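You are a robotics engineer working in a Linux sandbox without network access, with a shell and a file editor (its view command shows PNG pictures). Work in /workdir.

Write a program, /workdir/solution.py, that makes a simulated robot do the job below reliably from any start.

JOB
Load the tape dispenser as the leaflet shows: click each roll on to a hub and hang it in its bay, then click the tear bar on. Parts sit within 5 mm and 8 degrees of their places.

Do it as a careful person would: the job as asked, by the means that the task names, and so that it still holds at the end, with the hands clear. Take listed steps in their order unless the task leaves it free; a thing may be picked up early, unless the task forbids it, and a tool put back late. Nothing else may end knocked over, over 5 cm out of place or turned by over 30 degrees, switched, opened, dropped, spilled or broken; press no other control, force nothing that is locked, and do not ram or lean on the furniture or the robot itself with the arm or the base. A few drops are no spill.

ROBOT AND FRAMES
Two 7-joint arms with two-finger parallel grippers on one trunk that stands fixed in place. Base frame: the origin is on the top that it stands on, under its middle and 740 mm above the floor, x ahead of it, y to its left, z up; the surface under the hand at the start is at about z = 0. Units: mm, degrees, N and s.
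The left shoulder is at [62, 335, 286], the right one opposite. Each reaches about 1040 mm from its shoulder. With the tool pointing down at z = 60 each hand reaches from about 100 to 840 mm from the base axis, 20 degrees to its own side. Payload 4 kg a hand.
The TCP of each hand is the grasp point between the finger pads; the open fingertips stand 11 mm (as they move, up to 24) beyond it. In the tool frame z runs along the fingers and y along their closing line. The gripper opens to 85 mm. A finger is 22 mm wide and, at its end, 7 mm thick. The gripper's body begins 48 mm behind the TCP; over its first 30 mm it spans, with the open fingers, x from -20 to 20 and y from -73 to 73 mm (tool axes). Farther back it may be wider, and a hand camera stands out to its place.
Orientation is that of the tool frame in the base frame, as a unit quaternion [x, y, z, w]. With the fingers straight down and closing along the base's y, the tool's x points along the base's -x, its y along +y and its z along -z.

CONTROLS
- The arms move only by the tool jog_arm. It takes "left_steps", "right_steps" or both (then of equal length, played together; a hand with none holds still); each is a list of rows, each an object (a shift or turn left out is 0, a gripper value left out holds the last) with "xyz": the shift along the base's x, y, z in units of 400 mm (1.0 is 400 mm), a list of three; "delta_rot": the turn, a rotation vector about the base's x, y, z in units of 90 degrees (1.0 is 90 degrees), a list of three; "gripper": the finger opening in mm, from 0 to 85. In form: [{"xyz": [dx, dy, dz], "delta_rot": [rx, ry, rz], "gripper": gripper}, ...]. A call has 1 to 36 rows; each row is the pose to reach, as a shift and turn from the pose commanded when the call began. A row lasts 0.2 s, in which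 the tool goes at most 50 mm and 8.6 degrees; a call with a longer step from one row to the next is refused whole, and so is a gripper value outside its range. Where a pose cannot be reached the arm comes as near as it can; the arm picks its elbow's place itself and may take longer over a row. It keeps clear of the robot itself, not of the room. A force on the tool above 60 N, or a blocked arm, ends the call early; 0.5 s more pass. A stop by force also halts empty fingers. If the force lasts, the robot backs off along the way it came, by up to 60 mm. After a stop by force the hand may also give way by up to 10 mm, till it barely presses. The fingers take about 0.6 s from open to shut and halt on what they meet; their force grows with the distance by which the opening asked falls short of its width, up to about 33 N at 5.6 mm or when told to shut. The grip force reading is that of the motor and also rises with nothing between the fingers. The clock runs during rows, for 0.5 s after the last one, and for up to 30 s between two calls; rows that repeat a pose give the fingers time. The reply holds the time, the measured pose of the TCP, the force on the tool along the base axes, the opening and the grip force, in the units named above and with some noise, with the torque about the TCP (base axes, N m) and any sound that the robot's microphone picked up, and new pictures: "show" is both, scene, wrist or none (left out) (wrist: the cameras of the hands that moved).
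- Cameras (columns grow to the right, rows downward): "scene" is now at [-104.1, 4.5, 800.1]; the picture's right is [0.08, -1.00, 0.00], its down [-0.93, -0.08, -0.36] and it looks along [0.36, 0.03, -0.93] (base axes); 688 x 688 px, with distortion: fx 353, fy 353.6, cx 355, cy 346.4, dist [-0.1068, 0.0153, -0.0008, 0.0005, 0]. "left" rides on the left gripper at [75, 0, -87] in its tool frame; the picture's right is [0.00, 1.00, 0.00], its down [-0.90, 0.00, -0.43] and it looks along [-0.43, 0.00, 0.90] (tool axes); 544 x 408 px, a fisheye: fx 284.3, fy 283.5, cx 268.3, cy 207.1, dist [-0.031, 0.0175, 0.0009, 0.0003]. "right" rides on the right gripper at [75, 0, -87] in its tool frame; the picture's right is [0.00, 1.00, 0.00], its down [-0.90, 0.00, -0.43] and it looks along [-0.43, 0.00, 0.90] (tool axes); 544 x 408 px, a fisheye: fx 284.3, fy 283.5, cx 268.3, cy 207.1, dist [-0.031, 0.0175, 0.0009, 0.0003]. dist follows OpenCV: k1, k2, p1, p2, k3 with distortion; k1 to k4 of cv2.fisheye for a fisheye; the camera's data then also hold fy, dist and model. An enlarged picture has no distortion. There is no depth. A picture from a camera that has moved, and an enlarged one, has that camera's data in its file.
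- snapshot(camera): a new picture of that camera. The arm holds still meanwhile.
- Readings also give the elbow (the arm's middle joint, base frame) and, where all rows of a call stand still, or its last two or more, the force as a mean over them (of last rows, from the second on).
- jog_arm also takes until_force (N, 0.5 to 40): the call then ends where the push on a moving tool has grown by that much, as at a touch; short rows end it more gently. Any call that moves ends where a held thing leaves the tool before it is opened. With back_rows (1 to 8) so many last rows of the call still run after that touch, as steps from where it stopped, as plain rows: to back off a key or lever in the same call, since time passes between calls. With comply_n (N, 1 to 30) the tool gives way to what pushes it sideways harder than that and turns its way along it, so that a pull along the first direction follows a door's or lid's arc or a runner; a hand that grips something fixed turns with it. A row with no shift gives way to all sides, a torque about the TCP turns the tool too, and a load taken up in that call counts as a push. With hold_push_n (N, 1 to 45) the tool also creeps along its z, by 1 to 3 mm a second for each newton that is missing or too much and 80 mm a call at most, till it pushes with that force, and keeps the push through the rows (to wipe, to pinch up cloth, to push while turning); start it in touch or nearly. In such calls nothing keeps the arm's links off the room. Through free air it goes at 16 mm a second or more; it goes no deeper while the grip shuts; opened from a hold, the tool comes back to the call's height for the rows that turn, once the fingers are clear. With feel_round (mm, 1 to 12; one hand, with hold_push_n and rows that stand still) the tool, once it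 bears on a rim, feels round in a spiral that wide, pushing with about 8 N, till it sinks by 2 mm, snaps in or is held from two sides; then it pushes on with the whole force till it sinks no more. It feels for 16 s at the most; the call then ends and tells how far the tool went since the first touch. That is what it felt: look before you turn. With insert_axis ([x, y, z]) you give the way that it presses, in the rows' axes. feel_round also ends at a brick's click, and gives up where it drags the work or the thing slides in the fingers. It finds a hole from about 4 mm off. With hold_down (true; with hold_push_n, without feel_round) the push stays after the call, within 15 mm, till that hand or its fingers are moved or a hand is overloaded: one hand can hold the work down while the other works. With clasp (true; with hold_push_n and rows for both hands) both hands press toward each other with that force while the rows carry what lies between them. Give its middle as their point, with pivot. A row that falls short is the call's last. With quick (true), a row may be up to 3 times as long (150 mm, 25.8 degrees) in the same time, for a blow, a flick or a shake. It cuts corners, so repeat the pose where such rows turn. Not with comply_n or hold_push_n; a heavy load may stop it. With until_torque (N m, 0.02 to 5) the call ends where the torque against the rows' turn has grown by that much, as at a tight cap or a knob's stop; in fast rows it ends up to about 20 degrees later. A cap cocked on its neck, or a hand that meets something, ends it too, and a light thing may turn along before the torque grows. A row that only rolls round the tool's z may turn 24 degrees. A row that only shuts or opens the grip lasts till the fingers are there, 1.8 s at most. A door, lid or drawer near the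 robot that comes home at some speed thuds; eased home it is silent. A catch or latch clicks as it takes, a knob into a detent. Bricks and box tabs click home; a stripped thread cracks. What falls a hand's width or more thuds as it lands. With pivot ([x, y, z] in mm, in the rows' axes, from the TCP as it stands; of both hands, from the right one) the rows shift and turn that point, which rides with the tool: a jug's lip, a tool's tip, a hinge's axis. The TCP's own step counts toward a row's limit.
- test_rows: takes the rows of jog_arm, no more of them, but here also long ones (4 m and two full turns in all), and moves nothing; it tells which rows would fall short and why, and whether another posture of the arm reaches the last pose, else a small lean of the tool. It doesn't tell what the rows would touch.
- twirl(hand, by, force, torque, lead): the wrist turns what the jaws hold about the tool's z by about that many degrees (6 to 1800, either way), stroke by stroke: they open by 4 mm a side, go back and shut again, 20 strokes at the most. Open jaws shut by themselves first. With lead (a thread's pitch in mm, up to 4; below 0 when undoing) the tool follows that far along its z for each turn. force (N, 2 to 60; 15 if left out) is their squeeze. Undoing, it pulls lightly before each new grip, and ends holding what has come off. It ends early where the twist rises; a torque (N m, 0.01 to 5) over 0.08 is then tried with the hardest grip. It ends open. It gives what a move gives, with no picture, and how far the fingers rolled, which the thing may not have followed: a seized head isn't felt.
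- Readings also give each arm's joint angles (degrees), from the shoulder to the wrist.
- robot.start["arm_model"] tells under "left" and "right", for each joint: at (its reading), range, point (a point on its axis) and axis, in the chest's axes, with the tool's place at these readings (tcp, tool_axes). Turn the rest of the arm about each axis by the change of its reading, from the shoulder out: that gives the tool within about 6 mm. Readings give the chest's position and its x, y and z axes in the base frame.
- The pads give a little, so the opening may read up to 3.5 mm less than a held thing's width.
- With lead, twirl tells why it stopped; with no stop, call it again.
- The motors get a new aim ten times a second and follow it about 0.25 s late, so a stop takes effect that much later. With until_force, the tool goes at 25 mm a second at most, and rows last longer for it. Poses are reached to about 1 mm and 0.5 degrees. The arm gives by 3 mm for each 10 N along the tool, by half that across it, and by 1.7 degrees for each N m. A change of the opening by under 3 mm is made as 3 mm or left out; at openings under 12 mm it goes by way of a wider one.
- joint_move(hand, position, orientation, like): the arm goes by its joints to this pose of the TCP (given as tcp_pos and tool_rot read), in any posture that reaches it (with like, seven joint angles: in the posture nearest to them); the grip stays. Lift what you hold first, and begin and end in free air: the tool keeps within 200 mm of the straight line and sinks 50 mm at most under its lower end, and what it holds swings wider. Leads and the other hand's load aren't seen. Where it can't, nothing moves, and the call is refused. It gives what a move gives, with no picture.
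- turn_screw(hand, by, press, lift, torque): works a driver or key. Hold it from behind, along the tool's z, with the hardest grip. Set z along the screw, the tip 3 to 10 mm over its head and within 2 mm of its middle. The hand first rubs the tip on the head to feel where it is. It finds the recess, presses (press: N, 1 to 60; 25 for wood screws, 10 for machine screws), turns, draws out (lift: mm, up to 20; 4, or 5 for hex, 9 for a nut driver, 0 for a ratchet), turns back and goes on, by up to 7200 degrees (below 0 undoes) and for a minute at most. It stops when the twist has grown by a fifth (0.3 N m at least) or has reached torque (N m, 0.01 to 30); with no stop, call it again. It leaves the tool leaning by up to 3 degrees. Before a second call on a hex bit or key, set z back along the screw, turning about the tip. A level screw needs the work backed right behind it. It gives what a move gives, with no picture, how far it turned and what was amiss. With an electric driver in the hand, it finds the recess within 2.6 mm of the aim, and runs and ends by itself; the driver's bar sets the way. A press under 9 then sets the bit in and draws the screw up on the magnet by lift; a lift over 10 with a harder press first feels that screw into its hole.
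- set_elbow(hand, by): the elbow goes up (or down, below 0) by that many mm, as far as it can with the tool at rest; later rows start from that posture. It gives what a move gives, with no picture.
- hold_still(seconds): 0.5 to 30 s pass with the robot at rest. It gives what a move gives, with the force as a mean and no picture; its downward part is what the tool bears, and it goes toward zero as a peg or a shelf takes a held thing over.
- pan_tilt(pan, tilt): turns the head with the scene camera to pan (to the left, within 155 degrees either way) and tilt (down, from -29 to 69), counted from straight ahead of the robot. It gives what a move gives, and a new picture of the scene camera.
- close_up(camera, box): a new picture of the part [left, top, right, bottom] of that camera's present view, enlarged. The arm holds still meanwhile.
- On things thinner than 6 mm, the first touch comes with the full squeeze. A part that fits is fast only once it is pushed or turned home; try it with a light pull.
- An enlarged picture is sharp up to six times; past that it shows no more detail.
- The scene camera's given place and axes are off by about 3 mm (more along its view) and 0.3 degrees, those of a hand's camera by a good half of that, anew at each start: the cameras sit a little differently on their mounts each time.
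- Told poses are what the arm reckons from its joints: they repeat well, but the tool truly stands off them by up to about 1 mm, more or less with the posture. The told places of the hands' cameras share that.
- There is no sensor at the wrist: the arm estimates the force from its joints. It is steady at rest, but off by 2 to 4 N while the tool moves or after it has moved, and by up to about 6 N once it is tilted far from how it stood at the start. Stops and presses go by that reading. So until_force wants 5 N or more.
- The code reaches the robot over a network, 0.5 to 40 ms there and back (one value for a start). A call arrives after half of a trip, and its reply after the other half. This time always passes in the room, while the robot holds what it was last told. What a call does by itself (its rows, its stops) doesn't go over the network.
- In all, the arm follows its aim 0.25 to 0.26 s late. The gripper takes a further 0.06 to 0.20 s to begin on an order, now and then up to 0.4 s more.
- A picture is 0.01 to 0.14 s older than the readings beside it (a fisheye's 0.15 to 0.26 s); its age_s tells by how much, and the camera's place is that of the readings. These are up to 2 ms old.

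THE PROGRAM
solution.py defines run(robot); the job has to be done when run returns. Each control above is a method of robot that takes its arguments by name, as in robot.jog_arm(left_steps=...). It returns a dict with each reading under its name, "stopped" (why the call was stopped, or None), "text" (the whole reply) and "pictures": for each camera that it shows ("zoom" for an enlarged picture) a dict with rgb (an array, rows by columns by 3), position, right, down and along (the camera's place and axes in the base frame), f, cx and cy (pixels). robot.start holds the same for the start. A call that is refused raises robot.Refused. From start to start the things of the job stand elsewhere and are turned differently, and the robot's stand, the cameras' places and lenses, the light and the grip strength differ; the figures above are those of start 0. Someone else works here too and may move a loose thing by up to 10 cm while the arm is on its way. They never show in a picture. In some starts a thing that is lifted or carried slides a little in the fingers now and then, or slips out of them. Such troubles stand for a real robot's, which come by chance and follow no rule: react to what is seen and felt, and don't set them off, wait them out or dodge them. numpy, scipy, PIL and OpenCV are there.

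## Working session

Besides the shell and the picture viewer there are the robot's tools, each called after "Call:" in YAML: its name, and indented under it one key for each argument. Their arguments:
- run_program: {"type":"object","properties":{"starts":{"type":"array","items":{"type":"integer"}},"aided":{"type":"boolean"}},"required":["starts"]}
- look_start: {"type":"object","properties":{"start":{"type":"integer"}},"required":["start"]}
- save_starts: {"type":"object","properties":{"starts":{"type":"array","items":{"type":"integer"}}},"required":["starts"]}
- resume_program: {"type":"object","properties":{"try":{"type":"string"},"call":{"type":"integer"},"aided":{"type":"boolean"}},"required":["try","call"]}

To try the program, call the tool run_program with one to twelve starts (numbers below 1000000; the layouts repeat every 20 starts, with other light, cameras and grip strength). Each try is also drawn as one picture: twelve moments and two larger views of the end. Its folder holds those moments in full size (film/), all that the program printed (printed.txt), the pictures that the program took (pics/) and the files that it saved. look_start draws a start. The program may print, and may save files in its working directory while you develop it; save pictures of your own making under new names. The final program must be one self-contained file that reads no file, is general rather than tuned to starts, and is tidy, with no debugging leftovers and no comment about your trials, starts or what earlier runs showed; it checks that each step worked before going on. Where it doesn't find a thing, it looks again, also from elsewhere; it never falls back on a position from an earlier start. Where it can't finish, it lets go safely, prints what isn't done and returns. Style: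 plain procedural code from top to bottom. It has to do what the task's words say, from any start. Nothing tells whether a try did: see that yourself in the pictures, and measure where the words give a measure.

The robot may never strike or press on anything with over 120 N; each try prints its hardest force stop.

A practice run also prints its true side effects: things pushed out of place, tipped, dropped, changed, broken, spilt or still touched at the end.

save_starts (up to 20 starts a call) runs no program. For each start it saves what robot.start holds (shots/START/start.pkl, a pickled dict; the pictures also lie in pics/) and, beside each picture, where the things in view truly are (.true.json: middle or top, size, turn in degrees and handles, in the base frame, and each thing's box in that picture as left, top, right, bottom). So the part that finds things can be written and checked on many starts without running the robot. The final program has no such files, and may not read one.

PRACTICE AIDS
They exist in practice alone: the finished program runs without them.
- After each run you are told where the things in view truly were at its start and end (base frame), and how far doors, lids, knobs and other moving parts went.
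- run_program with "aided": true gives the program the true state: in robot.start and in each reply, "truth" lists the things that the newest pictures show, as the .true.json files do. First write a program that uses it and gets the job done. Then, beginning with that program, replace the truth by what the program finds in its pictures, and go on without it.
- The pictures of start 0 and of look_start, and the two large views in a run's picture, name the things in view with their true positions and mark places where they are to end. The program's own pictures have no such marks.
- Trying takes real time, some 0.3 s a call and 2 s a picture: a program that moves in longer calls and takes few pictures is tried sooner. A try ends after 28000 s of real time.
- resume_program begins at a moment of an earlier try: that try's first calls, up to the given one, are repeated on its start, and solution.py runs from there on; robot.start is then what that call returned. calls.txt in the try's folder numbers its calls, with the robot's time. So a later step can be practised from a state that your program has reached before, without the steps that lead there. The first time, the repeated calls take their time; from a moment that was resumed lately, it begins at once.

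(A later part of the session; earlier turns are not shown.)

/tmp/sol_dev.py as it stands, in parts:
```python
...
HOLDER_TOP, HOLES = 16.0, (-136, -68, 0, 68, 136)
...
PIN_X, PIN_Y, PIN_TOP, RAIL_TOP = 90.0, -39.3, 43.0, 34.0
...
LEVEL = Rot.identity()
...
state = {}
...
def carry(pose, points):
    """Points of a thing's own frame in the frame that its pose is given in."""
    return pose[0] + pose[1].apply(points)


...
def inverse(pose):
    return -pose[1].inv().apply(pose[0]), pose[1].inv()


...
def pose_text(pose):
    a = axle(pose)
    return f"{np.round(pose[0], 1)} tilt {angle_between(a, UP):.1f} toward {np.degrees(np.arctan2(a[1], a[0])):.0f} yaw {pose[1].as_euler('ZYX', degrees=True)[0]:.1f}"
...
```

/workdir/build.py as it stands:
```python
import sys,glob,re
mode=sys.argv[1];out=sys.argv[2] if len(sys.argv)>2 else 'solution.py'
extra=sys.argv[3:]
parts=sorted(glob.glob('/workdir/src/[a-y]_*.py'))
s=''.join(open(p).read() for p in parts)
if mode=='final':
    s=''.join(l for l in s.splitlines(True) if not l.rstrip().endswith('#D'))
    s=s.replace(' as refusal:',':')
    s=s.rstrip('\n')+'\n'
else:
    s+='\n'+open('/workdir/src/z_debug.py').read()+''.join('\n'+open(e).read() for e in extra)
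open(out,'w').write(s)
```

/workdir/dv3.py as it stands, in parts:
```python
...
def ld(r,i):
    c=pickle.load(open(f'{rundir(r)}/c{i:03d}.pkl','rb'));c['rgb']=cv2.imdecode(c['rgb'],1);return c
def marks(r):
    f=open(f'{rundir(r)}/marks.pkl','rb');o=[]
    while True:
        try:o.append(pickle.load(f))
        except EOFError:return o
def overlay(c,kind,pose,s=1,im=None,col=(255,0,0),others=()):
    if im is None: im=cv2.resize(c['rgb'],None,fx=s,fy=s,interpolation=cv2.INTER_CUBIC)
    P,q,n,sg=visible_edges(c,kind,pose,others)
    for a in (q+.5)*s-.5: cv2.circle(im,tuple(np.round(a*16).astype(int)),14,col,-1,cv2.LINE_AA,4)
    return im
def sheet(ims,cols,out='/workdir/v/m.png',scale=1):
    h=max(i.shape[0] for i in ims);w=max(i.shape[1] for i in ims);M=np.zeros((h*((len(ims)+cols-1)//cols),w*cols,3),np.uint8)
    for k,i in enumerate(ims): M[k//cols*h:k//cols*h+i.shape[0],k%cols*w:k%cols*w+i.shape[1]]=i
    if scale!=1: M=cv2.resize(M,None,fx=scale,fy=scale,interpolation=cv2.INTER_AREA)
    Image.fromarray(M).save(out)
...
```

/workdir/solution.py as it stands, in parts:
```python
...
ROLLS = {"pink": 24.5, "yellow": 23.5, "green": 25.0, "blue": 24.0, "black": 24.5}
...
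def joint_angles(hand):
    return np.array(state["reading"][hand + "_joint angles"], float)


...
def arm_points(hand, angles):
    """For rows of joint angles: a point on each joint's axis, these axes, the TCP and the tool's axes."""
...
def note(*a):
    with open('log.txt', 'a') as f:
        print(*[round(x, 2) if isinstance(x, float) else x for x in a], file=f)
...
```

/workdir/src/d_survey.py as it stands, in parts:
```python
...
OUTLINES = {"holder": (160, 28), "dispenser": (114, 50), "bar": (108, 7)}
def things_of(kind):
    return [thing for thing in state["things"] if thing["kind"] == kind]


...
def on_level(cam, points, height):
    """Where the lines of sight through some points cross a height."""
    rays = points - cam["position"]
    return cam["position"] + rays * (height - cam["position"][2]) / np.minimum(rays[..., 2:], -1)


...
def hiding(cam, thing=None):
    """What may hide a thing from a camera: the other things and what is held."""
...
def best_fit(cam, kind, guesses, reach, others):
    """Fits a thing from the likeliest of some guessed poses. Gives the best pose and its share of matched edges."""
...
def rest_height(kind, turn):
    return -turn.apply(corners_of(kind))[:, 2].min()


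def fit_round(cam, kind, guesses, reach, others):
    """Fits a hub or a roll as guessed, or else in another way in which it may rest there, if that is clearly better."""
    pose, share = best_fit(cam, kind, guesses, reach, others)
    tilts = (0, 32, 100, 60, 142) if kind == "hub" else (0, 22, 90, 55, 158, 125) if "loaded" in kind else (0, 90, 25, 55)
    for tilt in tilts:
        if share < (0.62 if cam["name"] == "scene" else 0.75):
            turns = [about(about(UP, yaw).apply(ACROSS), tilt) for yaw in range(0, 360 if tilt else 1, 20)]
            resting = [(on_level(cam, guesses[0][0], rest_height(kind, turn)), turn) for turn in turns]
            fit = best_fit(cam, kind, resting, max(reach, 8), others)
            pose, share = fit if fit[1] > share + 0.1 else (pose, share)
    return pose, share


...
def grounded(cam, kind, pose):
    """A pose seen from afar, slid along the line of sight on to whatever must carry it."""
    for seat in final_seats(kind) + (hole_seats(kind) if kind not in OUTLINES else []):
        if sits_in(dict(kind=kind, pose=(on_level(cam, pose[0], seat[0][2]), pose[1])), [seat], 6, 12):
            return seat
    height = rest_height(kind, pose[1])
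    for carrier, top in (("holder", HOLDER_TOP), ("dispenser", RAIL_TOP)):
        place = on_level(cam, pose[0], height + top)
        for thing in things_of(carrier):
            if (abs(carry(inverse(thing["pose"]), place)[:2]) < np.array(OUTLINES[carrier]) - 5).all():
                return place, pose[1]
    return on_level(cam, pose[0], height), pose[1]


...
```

View /workdir/v/m.png

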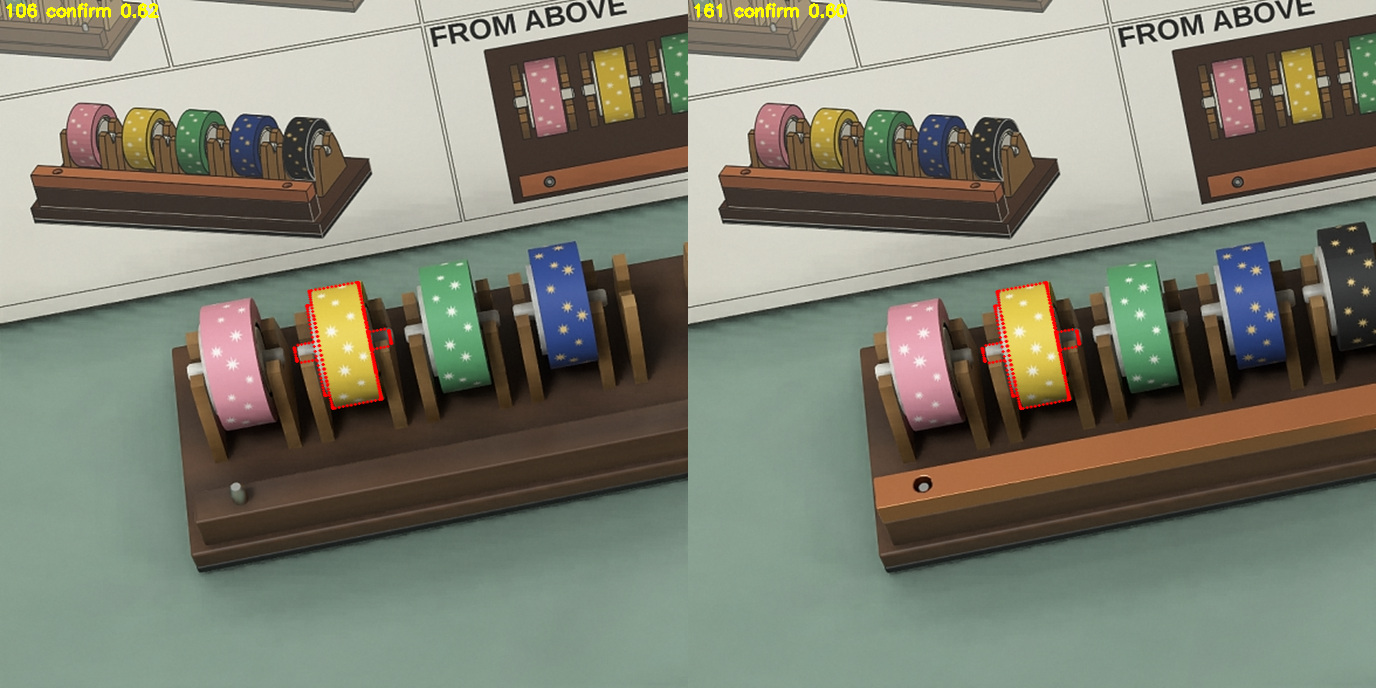

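```bash
cd /workdir && python3 - <<'EOF'
p='/workdir/src/d_survey.py';s=open(p).read()
s=s.replace('''def fit_round(cam, kind, guesses, reach, others):''','''def resting(cam, kind, place, turn):
    """The pose on the line of sight through a place at which a thing rests on the holder, the dispenser or the table."""
    height = rest_height(kind, turn)
    for carrier, top in (("holder", HOLDER_TOP), ("dispenser", RAIL_TOP)):
        above = on_level(cam, place, height + top)
        for thing in things_of(carrier):
            if (abs(carry(inverse(thing["pose"]), above)[:2]) < np.array(OUTLINES[carrier]) - 5).all():
                return above, turn
    return on_level(cam, place, height), turn


def fit_round(cam, kind, guesses, reach, others):''')
s=s.replace('''            resting = [(on_level(cam, guesses[0][0], rest_height(kind, turn)), turn) for turn in turns]
            fit = best_fit(cam, kind, resting, max(reach, 8), others)
''','''            fit = best_fit(cam, kind, [resting(cam, kind, guesses[0][0], turn) for turn in turns], max(reach, 8), others)
''')
s=s.replace('''    height = rest_height(kind, pose[1])
    for carrier, top in (("holder", HOLDER_TOP), ("dispenser", RAIL_TOP)):
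        place = on_level(cam, pose[0], height + top)
        for thing in things_of(carrier):
            if (abs(carry(inverse(thing["pose"]), place)[:2]) < np.array(OUTLINES[carrier]) - 5).all():
                return place, pose[1]
    return on_level(cam, pose[0], height), pose[1]
''','''    return resting(cam, kind, *pose)
''')
open(p,'w').write(s)
EOF
sed -n 498,545p runs/017_start52/log.txt | cut -c1-170 | grep -v "^    "
cat > t10.py <<'EOF'
exec(open('dv3.py').read().split("if __name__")[0])
import time
run='017_start52';ms=marks(run);ims=[]
for i in (110,118,123,113,119):
    m=[m for m in ms if m[0]==i][0];h=[x for x in ms if x[2]=='holder' and x[0]<i][-1][3];h=(h[0]*[1,1,0],h[1])
    c=ld(run,i);state.update(things=[dict(kind='holder',pose=h)])
    t=time.time()
    p,s=fit_round(c,'hub',[(on_level(c,m[3][0],18.5),LEVEL)],10,hiding(c))
    print(i,m[4],s,pose_text(p),time.time()-t);ims.append(overlay(c,'hub',p))
sheet(ims[:3],3,scale=.7)
EOF
python3 t10.py
```

```text
SETBACK 499.8 the hub slipped out of the fingers
SEE 102 confirm dispenser [446.7  14.8   4.5] tilt 0.4 toward -142 yaw -90.2 share 0.77
SEE 103 confirm holder [263.9  20.5   4.3] tilt 0.1 toward -107 yaw 89.8 share 0.91
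SEE 104 confirm bar [ 204.  -261.     5.8] tilt 0.5 toward 175 yaw 178.0 share 0.98
SEE 105 confirm pink loaded [463.   98.2  47.7] tilt 90.6 toward -90 yaw 62.1 share 0.64
SEE 106 confirm yellow loaded [463.7  56.8  46.3] tilt 93.2 toward -88 yaw 85.5 share 0.62
SEE 107 confirm green loaded [462.3  13.7  47. ] tilt 90.8 toward -89 yaw 70.9 share 0.88
SEE 108 confirm blue loaded [462.3 -29.6  47.8] tilt 90.0 toward -90 yaw 6.0 share 0.95
SEE 109 confirm black [142.  178.6  14.2] tilt 0.3 toward -76 yaw -0.0 share 0.88
SEE 110 confirm hub [276.   20.1  18.5] tilt 6.9 toward -58 yaw 0.2 share 0.39
SEE 111 confirm hub [ 41.5 392.9  15.7] tilt 94.9 toward -25 yaw 78.7 share 0.25
SEE 112 confirm hub [ 41.  353.5  18.1] tilt 26.0 toward 129 yaw 1.7 share 0.19
SEE 113 confirm hub [ 525.1 -373.4   21.5] tilt 52.5 toward -0 yaw -0.1 share 0.38
SEE 114 confirm hub [  25.6 -307.9   16. ] tilt 89.6 toward 19 yaw -70.2 share 0.26
SEE 115 confirm hub [546.5 200.3  19.6] tilt 9.9 toward 152 yaw 0.8 share 0.14
SEE 116 confirm hub [ 548.9 -194.6   19. ] tilt 12.4 toward 158 yaw 0.4 share 0.21
SEE 118 confirm hub [264.8   2.5  21.8] tilt 64.5 toward -67 yaw 10.4 share 0.5
SEE 119 confirm hub [ 84.5 368.9  20.8] tilt 53.6 toward -119 yaw -10.5 share 0.2
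SEE 120 confirm hub [-15.6  41.4  17.6] tilt 90.8 toward -175 yaw 160.8 share 0.29
SEE 121 confirm hub [100.5 347.6  20.9] tilt 57.2 toward -165 yaw -15.2 share 0.25
ranked 9 [(3.6, 'left', 0), (3.6, 'left', 1), (3.8, 'left', 0)] [-65.  -4. -34. 121.  -2.  62.  33.]
SEE 123 confirm hub [261.7  -3.6  17.4] tilt 24.1 toward -16 yaw -0.5 share 0.43
SEE 124 confirm hub [ 98.  358.4  22. ] tilt 52.4 toward -139 yaw -13.8 share 0.23
ranked 18 [(4.0, 'right', 2), (4.1, 'left', 1), (4.2, 'left', 1)] [ 70.  15.  18. 100.  -5.  65. -21.]
SEE 126 confirm hub [268.5  18.9  32.5] tilt 26.3 toward -22 yaw 4.5 share 0.84
SURVEY [ 3.83 -0.91  0.  ] 
   dispenser [449.2  14.9   0.7] tilt 0.4 toward -142 yaw -90.2 
   holder [265.6  20.6   0.3] tilt 0.1 toward -107 yaw 89.8 
   bar [ 203.7 -260.7    6.6] tilt 0.5 toward 175 yaw 178.0 
   pink loaded [463.8  97.7  46. ] tilt 90.2 toward -90 yaw 38.1 
   yellow loaded [463.7  55.7  45.8] tilt 90.2 toward -90 yaw 38.1 
   green loaded [463.6  13.7  45.6] tilt 90.2 toward -90 yaw 38.1 
   blue loaded [463.5 -28.3  45.4] tilt 90.2 toward -90 yaw 38.1 
   black [143.3 179.7   9.6] tilt 0.3 toward -76 yaw -0.0 
   hub [268.8  19.   33.8] tilt 26.3 toward -22 yaw 4.5
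110 0.39097744360902265 0.7273241028539135 [267.7  19.8  36. ] tilt 25.9 toward -23 yaw 1.9 0.7413773536682129
118 0.49619346171070305 0.7173318753417168 [266.9  22.   35.1] tilt 26.3 toward -21 yaw 2.0 2.3000566959381104
123 0.4315635655138822 0.7775235916499857 [267.3  21.1  34.1] tilt 26.3 toward -21 yaw 2.0 0.7290248870849609
113 0.37803221424412964 0.3850184358626043 [ 525.3 -382.3   21.2] tilt 52.6 toward -0 yaw -0.2 1.9159588813781738
119 0.20429671665991084 0.22052621008234582 [ 91.1 363.6  21.2] tilt 52.7 toward -130 yaw -16.7 2.1559436321258545
```

```bash
cd /workdir && cat > x_drop.py <<'EOF'
_put, _command = put, command
def put():
    held = state['held']
    if 'rng' not in state:
        state['rng'] = np.random.default_rng(int(abs(state['robot'].start['left_tcp_pos'][1]) * 10) + SEED)
        r = state['rng']; state['puts'] = {}
        state['plan'] = {(g, int(k)) for g, n in PLAN.items() for k in r.choice(5 if g != 'bar' else 1, n, replace=False)}
        note('PLAN', state['plan'])
    k = held['kind']; g = 'loaded' if 'loaded' in k else 'roll' if k in ROLLS else k
    key = (g, sum('loaded' in p for p in state['placed']) if g != 'bar' else 0)
    if key in state['plan']:
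        state['plan'].discard(key); state['drop'] = True
    _put()
def command(control, **a):
    if control == 'joint_move' and state.get('drop') and state['held'] and a['hand'] == state['held']['hand']:
        state['drop'] = False; hand = a['hand']; robot = state['robot']
        s = float(np.clip(state['rng'].uniform(-0.1, 1.2), 0.02, 1))
        j = joint_angles(hand); j = j + s * (np.array(a['like']) - j)
        _, _, p, t = arm_points(hand, j[None])
        robot.joint_move(hand=hand, position=list(p[0]), orientation=list(Rot.from_matrix(t[0]).as_quat()), like=list(j))
        note('DROP', state['held']['kind'], p[0], s); print('test drop', state['held']['kind'], p[0].round())
        robot.jog_arm(**{hand + '_steps': [{'gripper': state['held']['width'] + 10}]})
        return _command('jog_arm', **{hand + '_steps': [{'gripper': 0.0}]})
    return _command(control, **a)
EOF
echo "SEED=1; PLAN={'hub':1,'roll':1,'loaded':1,'bar':1}" > x_plan.py
python3 build.py dev solution.py x_drop.py x_plan.py && python3 -c "import ast;ast.parse(open('solution.py').read())"
```

```text
(no output)
```

Call:
run_program:
  starts: [18,19,0,1,2,4,5,23]

```text
start 18: the program ran to its end; ended at 1740 s after 1042 calls; force stops 0; side effects: none; picture: runs/018_start18/film.png
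truly, at the start (base frame, mm): tape dispenser middle [370.0, 65.0, 27.0], turned -94.0 degrees; tape hub middle [399.0, 394.0, 19.0], turned -129.0 degrees; tape hub middle [131.0, 95.0, 19.0], turned 18.0 degrees; tape hub middle [209.0, 257.0, 19.0], turned -153.0 degrees; tape hub middle [283.0, -130.0, 19.0], turned 66.0 degrees; tape hub middle [196.0, -148.0, 19.0], turned -79.0 degrees; pink starry tape roll middle [174.0, -37.0, 10.0], turned -82.0 degrees; yellow starry tape roll middle [126.0, 210.0, 10.0], turned 178.0 degrees; green starry tape roll middle [429.0, 231.0, 10.0], turned 98.0 degrees; blue starry tape roll middle [455.0, -104.0, 10.0], turned -117.0 degrees; black starry tape roll middle [318.0, 313.0, 10.0], turned -107.0 degrees; copper tear bar middle [355.0, -175.0, 6.0], turned 0.0 degrees; letter r block middle [417.0, -302.0, 12.0], turned -90.0 degrees; letter e block middle [479.0, -302.0, 12.0], turned -92.0 degrees; red line lock middle [355.0, -302.0, 10.0], turned -90.0 degrees; tape leaflet middle [623.0, 31.0, 133.0], turned -90.0 degrees
truly, at the end (base frame, mm): tape dispenser middle [370.0, 65.0, 27.0], turned -94.0 degrees; tape hub middle [444.0, 352.0, 19.0], turned -124.0 degrees; tape hub middle [381.0, 22.0, 45.0], turned -5.0 degrees; tape hub middle [384.0, 64.0, 45.0], turned -5.0 degrees; tape hub middle [390.0, 148.0, 45.0], turned 176.0 degrees; tape hub middle [387.0, 106.0, 45.0], turned 176.0 degrees; pink starry tape roll middle [390.0, 147.0, 45.0], turned 176.0 degrees; yellow starry tape roll middle [387.0, 105.0, 45.0], turned 176.0 degrees; green starry tape roll middle [384.0, 63.0, 45.0], turned -4.0 degrees; blue starry tape roll middle [381.0, 21.0, 45.0], turned 175.0 degrees; black starry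 tape roll middle [318.0, 313.0, 10.0], turned -107.0 degrees; copper tear bar middle [355.0, -175.0, 6.0], turned 0.0 degrees; red tape gun middle [309.0, 601.0, 29.0], turned 10.0 degrees; letter j block middle [417.0, -365.0, 12.0], turned -90.0 degrees; letter n block middle [355.0, -365.0, 12.0], turned -88.0 degrees; figure one block middle [479.0, -365.0, 12.0], turned -100.0 degrees
truly, parts that move: brown carton back wall turns from 90 (shut) to 0 (open) degrees: 178 at the start, 178 to 178 on the way, 178 at the end; brown carton right top flap turns from 90 (shut) to 0 (open) degrees: -0 at the start, -0 to -0 on the way, -0 at the end; brown carton right wall turns from 90 (shut) to 0 (open) degrees: 2 at the start, 2 to 2 on the way, 2 at the end; brown carton right bottom flap turns from 90 (shut) to 0 (open) degrees: -0 at the start, -0 to -0 on the way, -0 at the end
Looking again, as the hub is not where it was.
Looking again, as there is no room to take the hub.
test drop green loaded [271.  67. 125.]
Looking again, as the green loaded slipped out of the fingers.
test drop blue [443. -80. 113.]
Looking again, as the blue slipped out of the fingers.
test drop hub [401. 391.  97.]
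Looking again, as the hub slipped out of the fingers.
Looking again, as the hub is not to be seen.
Looking again, as the hub is not to be seen.
Looking again, as the hub is not to be seen.
Looking again, as the hub is not to be seen.
Looking again, as the hub is not where it was.
Looking again, as the hub is not where it was.
Looking again, as the hub is not to be seen.
Looking again, as the hub is not to be seen.
Not done: black, bar

start 19: the program ran to its end; ended at 944 s after 652 calls; force stops 0; side effects: none; picture: runs/018_start19/film.png
truly, at the start (base frame, mm): tape dispenser middle [422.0, -19.0, 27.0], turned -96.0 degrees; tape hub middle [230.0, 363.0, 19.0], turned -63.0 degrees; tape hub middle [450.0, 250.0, 19.0], turned 121.0 degrees; tape hub middle [181.0, 29.0, 19.0], turned -127.0 degrees; tape hub middle [189.0, 219.0, 19.0], turned -32.0 degrees; tape hub middle [309.0, -286.0, 19.0], turned 124.0 degrees; pink starry tape roll middle [413.0, -229.0, 10.0], turned -139.0 degrees; yellow starry tape roll middle [127.0, 128.0, 10.0], turned -36.0 degrees; green starry tape roll middle [376.0, 267.0, 10.0], turned -7.0 degrees; blue starry tape roll middle [163.0, -74.0, 10.0], turned 145.0 degrees; black starry tape roll middle [354.0, 175.0, 10.0], turned -74.0 degrees; copper tear bar middle [160.0, -213.0, 6.0], turned -15.0 degrees; tape leaflet middle [616.0, 31.0, 133.0], turned -90.0 degrees; letter e block middle [479.0, -352.0, 12.0], turned -92.0 degrees; letter r block middle [417.0, -352.0, 12.0], turned -90.0 degrees; red line lock middle [355.0, -352.0, 10.0], turned -90.0 degrees
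truly, at the end (base frame, mm): tape dispenser middle [422.0, -19.0, 27.0], turned -96.0 degrees; tape hub middle [-62.0, 75.0, 16.0], turned -78.0 degrees; tape hub middle [432.0, -61.0, 45.0], turned -6.0 degrees; tape hub middle [446.0, 64.0, 45.0], turned 174.0 degrees; tape hub middle [440.0, 22.0, 45.0], turned -6.0 degrees; tape hub middle [437.0, -20.0, 45.0], turned 174.0 degrees; pink starry tape roll middle [445.0, 63.0, 45.0], turned 174.0 degrees; yellow starry tape roll middle [440.0, 21.0, 45.0], turned -4.0 degrees; green starry tape roll middle [437.0, -21.0, 45.0], turned -6.0 degrees; blue starry tape roll middle [432.0, -62.0, 45.0], turned 174.0 degrees; black starry tape roll middle [354.0, 175.0, 10.0], turned -74.0 degrees; copper tear bar middle [160.0, -213.0, 6.0], turned -15.0 degrees; red tape gun middle [309.0, 551.0, 29.0], turned 10.0 degrees; letter j block middle [417.0, -415.0, 12.0], turned -90.0 degrees; letter r block middle [417.0, -352.0, 12.0], turned -90.0 degrees; letter n block middle [355.0, -415.0, 12.0], turned -88.0 degrees
truly, parts that move: brown carton right wall turns from 90 (shut) to 0 (open) degrees: 2 at the start, 2 to 2 on the way, 2 at the end; brown carton back wall turns from 90 (shut) to 0 (open) degrees: 178 at the start, 178 to 178 on the way, 178 at the end; brown carton back bottom flap turns from 90 (shut) to 0 (open) degrees: 0 at the start, 0 to 0 on the way, 0 at the end; brown carton right bottom flap turns from 90 (shut) to 0 (open) degrees: -0 at the start, -0 to -0 on the way, -0 at the end
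test drop pink [ 402. -162.  148.]
Looking again, as the pink slipped out of the fingers.
test drop yellow loaded [267.  30. 106.]
Looking again, as the yellow loaded slipped out of the fingers.
test drop hub [270. 258.  91.]
Looking again, as the hub slipped out of the fingers.
Looking again, as the hub is not where it was.
Looking again, as the hub is not where it was.
Looking again, as no hand can get there.
Looking again, as no hand can get there.
Looking again, as no hand can get there.
Looking again, as no hand can get there.
Looking again, as no hand can get there.
Looking again, as no hand can get there.
Not done: black, bar

start 0: the program ran to its end; ended at 1025 s after 803 calls; force stops 0; side effects: none; picture: runs/018_start0/film.png
truly, at the start (base frame, mm): tape dispenser middle [420.0, 0.0, 27.0], turned 83.0 degrees; tape hub middle [389.0, 296.0, 19.0], turned 95.0 degrees; tape hub middle [304.0, -129.0, 19.0], turned -44.0 degrees; tape hub middle [395.0, 176.0, 19.0], turned -40.0 degrees; tape hub middle [167.0, -76.0, 19.0], turned -79.0 degrees; tape hub middle [213.0, -143.0, 19.0], turned 86.0 degrees; pink starry tape roll middle [283.0, -256.0, 10.0], turned 72.0 degrees; yellow starry tape roll middle [286.0, 285.0, 10.0], turned -83.0 degrees; green starry tape roll middle [197.0, 260.0, 10.0], turned 134.0 degrees; blue starry tape roll middle [428.0, -176.0, 10.0], turned 13.0 degrees; black starry tape roll middle [147.0, 109.0, 10.0], turned -72.0 degrees; copper tear bar middle [475.0, -253.0, 6.0], turned -166.0 degrees; letter e block middle [479.0, -352.0, 12.0], turned -92.0 degrees; letter r block middle [417.0, -352.0, 12.0], turned -90.0 degrees; figure one block middle [479.0, -415.0, 12.0], turned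 -100.0 degrees; red line lock middle [355.0, -352.0, 10.0], turned -90.0 degrees
truly, at the end (base frame, mm): tape dispenser middle [420.0, 0.0, 27.0], turned 83.0 degrees; tape hub middle [416.0, 86.0, 45.0], turned 173.0 degrees; tape hub middle [397.0, -82.0, 45.0], turned -7.0 degrees; tape hub middle [407.0, 2.0, 45.0], turned -7.0 degrees; tape hub middle [412.0, 43.0, 45.0], turned -7.0 degrees; tape hub middle [401.0, -40.0, 45.0], turned 173.0 degrees; pink starry tape roll middle [397.0, -81.0, 45.0], turned -6.0 degrees; yellow starry tape roll middle [401.0, -39.0, 45.0], turned 173.0 degrees; green starry tape roll middle [407.0, 3.0, 45.0], turned 174.0 degrees; blue starry tape roll middle [412.0, 44.0, 45.0], turned 173.0 degrees; black starry tape roll middle [417.0, 87.0, 45.0], turned -7.0 degrees; copper tear bar middle [407.0, -299.0, 6.0], turned -156.0 degrees; red tape gun middle [309.0, 551.0, 29.0], turned 10.0 degrees; letter j block middle [417.0, -415.0, 12.0], turned -90.0 degrees; letter r block middle [417.0, -352.0, 12.0], turned -90.0 degrees; letter n block middle [355.0, -415.0, 12.0], turned -88.0 degrees
truly, parts that move: brown carton right wall turns from 90 (shut) to 0 (open) degrees: 2 at the start, 2 to 2 on the way, 2 at the end; brown carton back wall turns from 90 (shut) to 0 (open) degrees: 178 at the start, 178 to 178 on the way, 178 at the end
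test drop pink [ 284. -224.  106.]
Looking again, as the pink slipped out of the fingers.
Looking again, as the pink is not where it was.
test drop hub [378. 140. 146.]
Looking again, as the hub slipped out of the fingers.
Looking again, as the hub had to be laid down.
test drop black loaded [201. 121.  91.]
Looking again, as the black loaded slipped out of the fingers.
test drop bar [ 409. -318.  368.]
Looking again, as the bar slipped out of the fingers.
Looking again, as the bar is not where it was.
Looking again, as the bar is not where it was.
Looking again, as the bar is not where it was.
Looking again, as there is no room to take the bar.
Looking again, as the bar is not where it was.
Looking again, as the bar is not where it was.
Looking again, as the bar is not where it was.
Looking again, as there is no room to take the bar.
Not done: bar

start 1: the program ran to its end; ended at 817 s after 647 calls; force stops 0; side effects: none; picture: runs/018_start1/film.png
truly, at the start (base frame, mm): tape dispenser middle [443.0, 139.0, 27.0], turned -90.0 degrees; tape hub middle [86.0, 184.0, 19.0], turned -6.0 degrees; tape hub middle [227.0, 279.0, 19.0], turned 163.0 degrees; tape hub middle [254.0, -60.0, 19.0], turned -109.0 degrees; tape hub middle [145.0, 174.0, 19.0], turned 97.0 degrees; tape hub middle [209.0, 204.0, 19.0], turned -4.0 degrees; pink starry tape roll middle [461.0, -53.0, 10.0], turned -145.0 degrees; yellow starry tape roll middle [195.0, 407.0, 10.0], turned 83.0 degrees; green starry tape roll middle [455.0, 407.0, 10.0], turned 101.0 degrees; blue starry tape roll middle [375.0, -91.0, 10.0], turned -87.0 degrees; black starry tape roll middle [306.0, 431.0, 10.0], turned 45.0 degrees; copper tear bar middle [352.0, -151.0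, 6.0], turned -3.0 degrees; tape leaflet middle [624.0, 116.0, 133.0], turned -91.0 degrees; hub holder middle [271.0, 142.0, 8.0], turned -89.0 degrees; letter r block middle [417.0, -252.0, 12.0], turned -90.0 degrees; letter e block middle [479.0, -252.0, 12.0], turned -92.0 degrees
truly, at the end (base frame, mm): tape dispenser middle [443.0, 139.0, 27.0], turned -90.0 degrees; tape hub middle [457.0, 55.0, 45.0], turned 180.0 degrees; tape hub middle [457.0, 224.0, 45.0], turned 0.0 degrees; tape hub middle [457.0, 139.0, 45.0], turned 0.0 degrees; tape hub middle [457.0, 97.0, 45.0], turned 180.0 degrees; tape hub middle [458.0, 182.0, 45.0], turned 180.0 degrees; pink starry tape roll middle [457.0, 223.0, 45.0], turned 0.0 degrees; yellow starry tape roll middle [458.0, 181.0, 45.0], turned 180.0 degrees; green starry tape roll middle [457.0, 138.0, 45.0], turned -180.0 degrees; blue starry tape roll middle [457.0, 96.0, 45.0], turned 0.0 degrees; black starry tape roll middle [457.0, 54.0, 45.0], turned 180.0 degrees; copper tear bar middle [403.0, 139.0, 40.0], turned -90.0 degrees; red tape gun middle [309.0, 651.0, 29.0], turned 10.0 degrees; type leaflet middle [624.0, -470.0, 133.0], turned -90.0 degrees; letter j block middle [417.0, -315.0, 12.0], turned -90.0 degrees; letter n block middle [355.0, -315.0, 12.0], turned -88.0 degrees
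truly, parts that move: brown carton right wall turns from 90 (shut) to 0 (open) degrees: 2 at the start, 2 to 2 on the way, 2 at the end; brown carton right top flap turns from 90 (shut) to 0 (open) degrees: -0 at the start, -0 to -0 on the way, -0 at the end
test drop hub [270.  23. 102.]
Looking again, as the hub slipped out of the fingers.
test drop blue loaded [289.  52. 157.]
Looking again, as the blue loaded slipped out of the fingers.
test drop black [309. 126. 105.]
Looking again, as the black slipped out of the fingers.
test drop bar [ 362. -148.   96.]
Looking again, as the bar slipped out of the fingers.
The dispenser is loaded.

start 2: the program ran to its end; ended at 808 s after 618 calls; force stops 0; side effects: none; picture: runs/018_start2/film.png
truly, at the start (base frame, mm): tape dispenser middle [429.0, 122.0, 27.0], turned -84.0 degrees; tape hub middle [372.0, 290.0, 19.0], turned 175.0 degrees; tape hub middle [175.0, 7.0, 19.0], turned -75.0 degrees; tape hub middle [270.0, -134.0, 19.0], turned -106.0 degrees; tape hub middle [335.0, -46.0, 19.0], turned -103.0 degrees; tape hub middle [472.0, -201.0, 19.0], turned -147.0 degrees; pink starry tape roll middle [180.0, -134.0, 10.0], turned 179.0 degrees; yellow starry tape roll middle [155.0, 295.0, 10.0], turned -29.0 degrees; green starry tape roll middle [429.0, 401.0, 10.0], turned -88.0 degrees; blue starry tape roll middle [429.0, -67.0, 10.0], turned -150.0 degrees; black starry tape roll middle [300.0, 397.0, 10.0], turned -117.0 degrees; copper tear bar middle [460.0, -141.0, 6.0], turned 179.0 degrees; letter e block middle [479.0, -252.0, 12.0], turned -92.0 degrees; figure one block middle [479.0, -315.0, 12.0], turned -100.0 degrees; letter r block middle [417.0,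 -252.0, 12.0], turned -90.0 degrees; letter j block middle [417.0, -315.0, 12.0], turned -90.0 degrees
truly, at the end (base frame, mm): tape dispenser middle [429.0, 122.0, 27.0], turned -84.0 degrees; tape hub middle [443.0, 122.0, 45.0], turned 6.0 degrees; tape hub middle [438.0, 166.0, 45.0], turned -174.0 degrees; tape hub middle [448.0, 81.0, 45.0], turned 6.0 degrees; tape hub middle [433.0, 208.0, 45.0], turned -174.0 degrees; tape hub middle [452.0, 40.0, 45.0], turned -174.0 degrees; pink starry tape roll middle [434.0, 207.0, 45.0], turned -174.0 degrees; yellow starry tape roll middle [438.0, 165.0, 45.0], turned -174.0 degrees; green starry tape roll middle [443.0, 121.0, 45.0], turned 6.0 degrees; blue starry tape roll middle [448.0, 80.0, 45.0], turned 6.0 degrees; black starry tape roll middle [452.0, 39.0, 45.0], turned -174.0 degrees; copper tear bar middle [389.0, 118.0, 40.0], turned 96.0 degrees; red tape gun middle [309.0, 651.0, 29.0], turned 10.0 degrees; type leaflet middle [624.0, -470.0, 133.0], turned -90.0 degrees; letter j block middle [417.0, -315.0, 12.0], turned -90.0 degrees; letter n block middle [355.0, -315.0, 12.0], turned -88.0 degrees
truly, parts that move: brown carton right wall turns from 90 (shut) to 0 (open) degrees: 2 at the start, 2 to 2 on the way, 2 at the end; brown carton right top flap turns from 90 (shut) to 0 (open) degrees: -0 at the start, -0 to -0 on the way, -0 at the end
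test drop pink [264.  52. 113.]
Looking again, as the pink slipped out of the fingers.
test drop green loaded [279.  42. 198.]
Looking again, as the green loaded slipped out of the fingers.
test drop hub [ 465. -183.   95.]
Looking again, as the hub slipped out of the fingers.
test drop bar [ 460. -136.  102.]
Looking again, as the bar slipped out of the fingers.
The dispenser is loaded.

start 4: the program ran to its end; ended at 1048 s after 813 calls; force stops 0; side effects: none; picture: runs/018_start4/film.png
truly, at the start (base frame, mm): tape dispenser middle [317.0, 12.0, 27.0], turned -95.0 degrees; tape hub middle [248.0, 232.0, 19.0], turned -117.0 degrees; tape hub middle [149.0, 246.0, 19.0], turned -103.0 degrees; tape hub middle [405.0, 260.0, 19.0], turned 147.0 degrees; tape hub middle [109.0, 169.0, 19.0], turned 9.0 degrees; tape hub middle [415.0, -138.0, 19.0], turned 178.0 degrees; pink starry tape roll middle [312.0, -174.0, 10.0], turned -80.0 degrees; yellow starry tape roll middle [319.0, 205.0, 10.0], turned -93.0 degrees; green starry tape roll middle [424.0, 27.0, 10.0], turned -31.0 degrees; blue starry tape roll middle [101.0, 16.0, 10.0], turned 179.0 degrees; black starry tape roll middle [288.0, 340.0, 10.0], turned 39.0 degrees; copper tear bar middle [309.0, -232.0, 6.0], turned -180.0 degrees; tape leaflet middle [578.0, 17.0, 133.0], turned -88.0 degrees; letter e block middle [429.0, -352.0, 12.0], turned -92.0 degrees; letter r block middle [367.0, -352.0, 12.0], turned -90.0 degrees; red line lock middle [305.0, -352.0, 10.0], turned -90.0 degrees
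truly, at the end (base frame, mm): tape dispenser middle [317.0, 12.0, 27.0], turned -95.0 degrees; tape hub middle [339.0, 94.0, 45.0], turned 175.0 degrees; tape hub middle [334.0, 53.0, 45.0], turned 175.0 degrees; tape hub middle [323.0, -73.0, 45.0], turned 174.0 degrees; tape hub middle [331.0, 11.0, 45.0], turned 175.0 degrees; tape hub middle [327.0, -32.0, 45.0], turned -5.0 degrees; pink starry tape roll middle [339.0, 93.0, 45.0], turned 175.0 degrees; yellow starry tape roll middle [334.0, 52.0, 45.0], turned -5.0 degrees; green starry tape roll middle [331.0, 10.0, 45.0], turned 175.0 degrees; blue starry tape roll middle [327.0, -34.0, 45.0], turned -5.0 degrees; black starry tape roll middle [323.0, -74.0, 45.0], turned -6.0 degrees; copper tear bar middle [296.0, -264.0, 7.0], turned 171.0 degrees; red tape gun middle [259.0, 551.0, 29.0], turned 10.0 degrees; figure one block middle [429.0, -415.0, 12.0], turned -100.0 degrees; letter e block middle [429.0, -352.0, 12.0], turned -92.0 degrees; letter j block middle [367.0, -415.0, 12.0], turned -90.0 degrees
truly, parts that move: brown carton right top flap turns from 90 (shut) to 0 (open) degrees: -0 at the start, -0 to -0 on the way, -0 at the end; brown carton back wall turns from 90 (shut) to 0 (open) degrees: 178 at the start, 178 to 178 on the way, 178 at the end
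test drop hub [232. 102. 107.]
Looking again, as the hub slipped out of the fingers.
test drop yellow loaded [210.  79. 106.]
Looking again, as the yellow loaded slipped out of the fingers.
test drop black [218. 119.  99.]
Looking again, as the black slipped out of the fingers.
test drop bar [ 307. -220.  112.]
Looking again, as the bar slipped out of the fingers.
Looking again, as the bar is not where it was.
Looking again, as there is no room to take the bar.
Looking again, as there is no room to take the bar.
Looking again, as there is no room to take the bar.
Looking again, as there is no room to take the bar.
Looking again, as there is no room to take the bar.
Looking again, as there is no room to take the bar.
Looking again, as there is no room to take the bar.
Not done: bar

start 5: the program ran to its end; ended at 985 s after 815 calls; force stops 0; side effects: none; picture: runs/018_start5/film.png
truly, at the start (base frame, mm): tape dispenser middle [426.0, 41.0, 27.0], turned -85.0 degrees; tape hub middle [258.0, 236.0, 19.0], turned -11.0 degrees; tape hub middle [179.0, 179.0, 19.0], turned -33.0 degrees; tape hub middle [262.0, 296.0, 19.0], turned -91.0 degrees; tape hub middle [414.0, -124.0, 19.0], turned -66.0 degrees; tape hub middle [344.0, -162.0, 19.0], turned -113.0 degrees; pink starry tape roll middle [114.0, 1.0, 10.0], turned 18.0 degrees; yellow starry tape roll middle [151.0, 104.0, 10.0], turned 159.0 degrees; green starry tape roll middle [473.0, 235.0, 10.0], turned 163.0 degrees; blue starry tape roll middle [479.0, -159.0, 10.0], turned 87.0 degrees; black starry tape roll middle [330.0, 230.0, 10.0], turned -60.0 degrees; copper tear bar middle [403.0, -264.0, 6.0], turned 32.0 degrees; tape leaflet middle [624.0, 20.0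, 133.0], turned -90.0 degrees; hub holder middle [265.0, 20.0, 8.0], turned -90.0 degrees; letter r block middle [417.0, -352.0, 12.0], turned -90.0 degrees; letter e block middle [479.0, -352.0, 12.0], turned -92.0 degrees
truly, at the end (base frame, mm): tape dispenser middle [426.0, 41.0, 27.0], turned -85.0 degrees; tape hub middle [440.0, 43.0, 45.0], turned -175.0 degrees; tape hub middle [437.0, 84.0, 45.0], turned 5.0 degrees; tape hub middle [444.0, 1.0, 45.0], turned -175.0 degrees; tape hub middle [447.0, -42.0, 45.0], turned -175.0 degrees; tape hub middle [433.0, 127.0, 45.0], turned 5.0 degrees; pink starry tape roll middle [434.0, 126.0, 45.0], turned 4.0 degrees; yellow starry tape roll middle [437.0, 83.0, 45.0], turned 5.0 degrees; green starry tape roll middle [440.0, 42.0, 45.0], turned -175.0 degrees; blue starry tape roll middle [444.0, 0.0, 45.0], turned 5.0 degrees; black starry tape roll middle [447.0, -43.0, 45.0], turned -175.0 degrees; copper tear bar middle [418.0, -164.0, 6.0], turned 56.0 degrees; red tape gun middle [309.0, 551.0, 29.0], turned 10.0 degrees; letter j block middle [417.0, -415.0, 12.0], turned -90.0 degrees; letter r block middle [417.0, -352.0, 12.0], turned -90.0 degrees; letter n block middle [355.0, -415.0, 12.0], turned -88.0 degrees
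truly, parts that move: brown carton right wall turns from 90 (shut) to 0 (open) degrees: 2 at the start, 2 to 2 on the way, 2 at the end; brown carton back wall turns from 90 (shut) to 0 (open) degrees: 178 at the start, 178 to 178 on the way, 178 at the end; brown carton back bottom flap turns from 90 (shut) to 0 (open) degrees: 0 at the start, 0 to 0 on the way, 0 at the end
Looking again, as the hub is not where it was.
test drop hub [228. 113. 104.]
Looking again, as the hub slipped out of the fingers.
test drop yellow loaded [267.  31. 106.]
Looking again, as the yellow loaded slipped out of the fingers.
test drop blue [ 470. -149.   96.]
Looking again, as the blue slipped out of the fingers.
Looking again, as the bar is not where it was.
test drop bar [ 419. -165.  182.]
Looking again, as the bar slipped out of the fingers.
Looking again, as the bar is not where it was.
Looking again, as there is no room to take the bar.
Looking again, as there is no room to take the bar.
Looking again, as there is no room to take the bar.
Looking again, as there is no room to take the bar.
Looking again, as there is no room to take the bar.
Looking again, as there is no room to take the bar.
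Not done: bar

start 23: the program ran to its end; ended at 1030 s after 832 calls; force stops 0; side effects: none; picture: runs/018_start23/film.png
truly, at the start (base frame, mm): tape dispenser middle [419.0, 114.0, 27.0], turned -96.0 degrees; tape hub middle [165.0, 198.0, 19.0], turned 55.0 degrees; tape hub middle [466.0, 295.0, 19.0], turned 156.0 degrees; tape hub middle [489.0, -93.0, 19.0], turned -154.0 degrees; tape hub middle [176.0, -24.0, 19.0], turned 172.0 degrees; tape hub middle [330.0, -108.0, 19.0], turned 140.0 degrees; pink starry tape roll middle [154.0, 81.0, 10.0], turned 103.0 degrees; yellow starry tape roll middle [259.0, 406.0, 10.0], turned 85.0 degrees; green starry tape roll middle [379.0, 308.0, 10.0], turned -80.0 degrees; blue starry tape roll middle [520.0, -170.0, 10.0], turned -119.0 degrees; black starry tape roll middle [174.0, 309.0, 10.0], turned -93.0 degrees; copper tear bar middle [290.0, -185.0, 6.0], turned -169.0 degrees; tape leaflet middle [633.0, 133.0, 133.0], turned -90.0 degrees; letter e block middle [479.0, -252.0, 12.0], turned -92.0 degrees; letter r block middle [417.0, -252.0, 12.0], turned -90.0 degrees; figure one block middle [479.0, -315.0, 12.0], turned -100.0 degrees
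truly, at the end (base frame, mm): tape dispenser middle [419.0, 114.0, 27.0], turned -96.0 degrees; tape hub middle [437.0, 154.0, 45.0], turned -6.0 degrees; tape hub middle [360.0, 186.0, 16.0], turned -176.0 degrees; tape hub middle [428.0, 72.0, 45.0], turned 174.0 degrees; tape hub middle [442.0, 197.0, 45.0], turned -6.0 degrees; tape hub middle [432.0, 112.0, 45.0], turned 174.0 degrees; pink starry tape roll middle [442.0, 196.0, 45.0], turned -6.0 degrees; yellow starry tape roll middle [437.0, 153.0, 45.0], turned -6.0 degrees; green starry tape roll middle [432.0, 111.0, 45.0], turned -6.0 degrees; blue starry tape roll middle [428.0, 71.0, 45.0], turned 174.0 degrees; black starry tape roll middle [174.0, 309.0, 10.0], turned -93.0 degrees; copper tear bar middle [290.0, -185.0, 6.0], turned -169.0 degrees; red tape gun middle [309.0, 651.0, 29.0], turned 10.0 degrees; type leaflet middle [624.0, -470.0, 133.0], turned -90.0 degrees; letter j block middle [417.0, -315.0, 12.0], turned -90.0 degrees; letter n block middle [355.0, -315.0, 12.0], turned -88.0 degrees
truly, parts that move: brown carton right wall turns from 90 (shut) to 0 (open) degrees: 2 at the start, 2 to 2 on the way, 2 at the end; brown carton right top flap turns from 90 (shut) to 0 (open) degrees: -0 at the start, -0 to -0 on the way, -0 at the end
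test drop yellow [264. 396.  88.]
Looking again, as the yellow slipped out of the fingers.
test drop green loaded [254.  44. 197.]
Looking again, as the green loaded slipped out of the fingers.
test drop hub [465. 294.  98.]
Looking again, as the hub slipped out of the fingers.
Looking again, as the hub slipped out of the fingers.
Looking again, as there is no room to take the hub.
Looking again, as there is no room to take the hub.
Looking again, as there is no room to take the hub.
Looking again, as there is no room to take the hub.
Looking again, as there is no room to take the hub.
Looking again, as there is no room to take the hub.
Looking again, as there is no room to take the hub.
Looking again, as there is no room to take the hub.
Looking again, as there is no room to take the hub.
Looking again, as there is no room to take the hub.
Not done: black, bar
```

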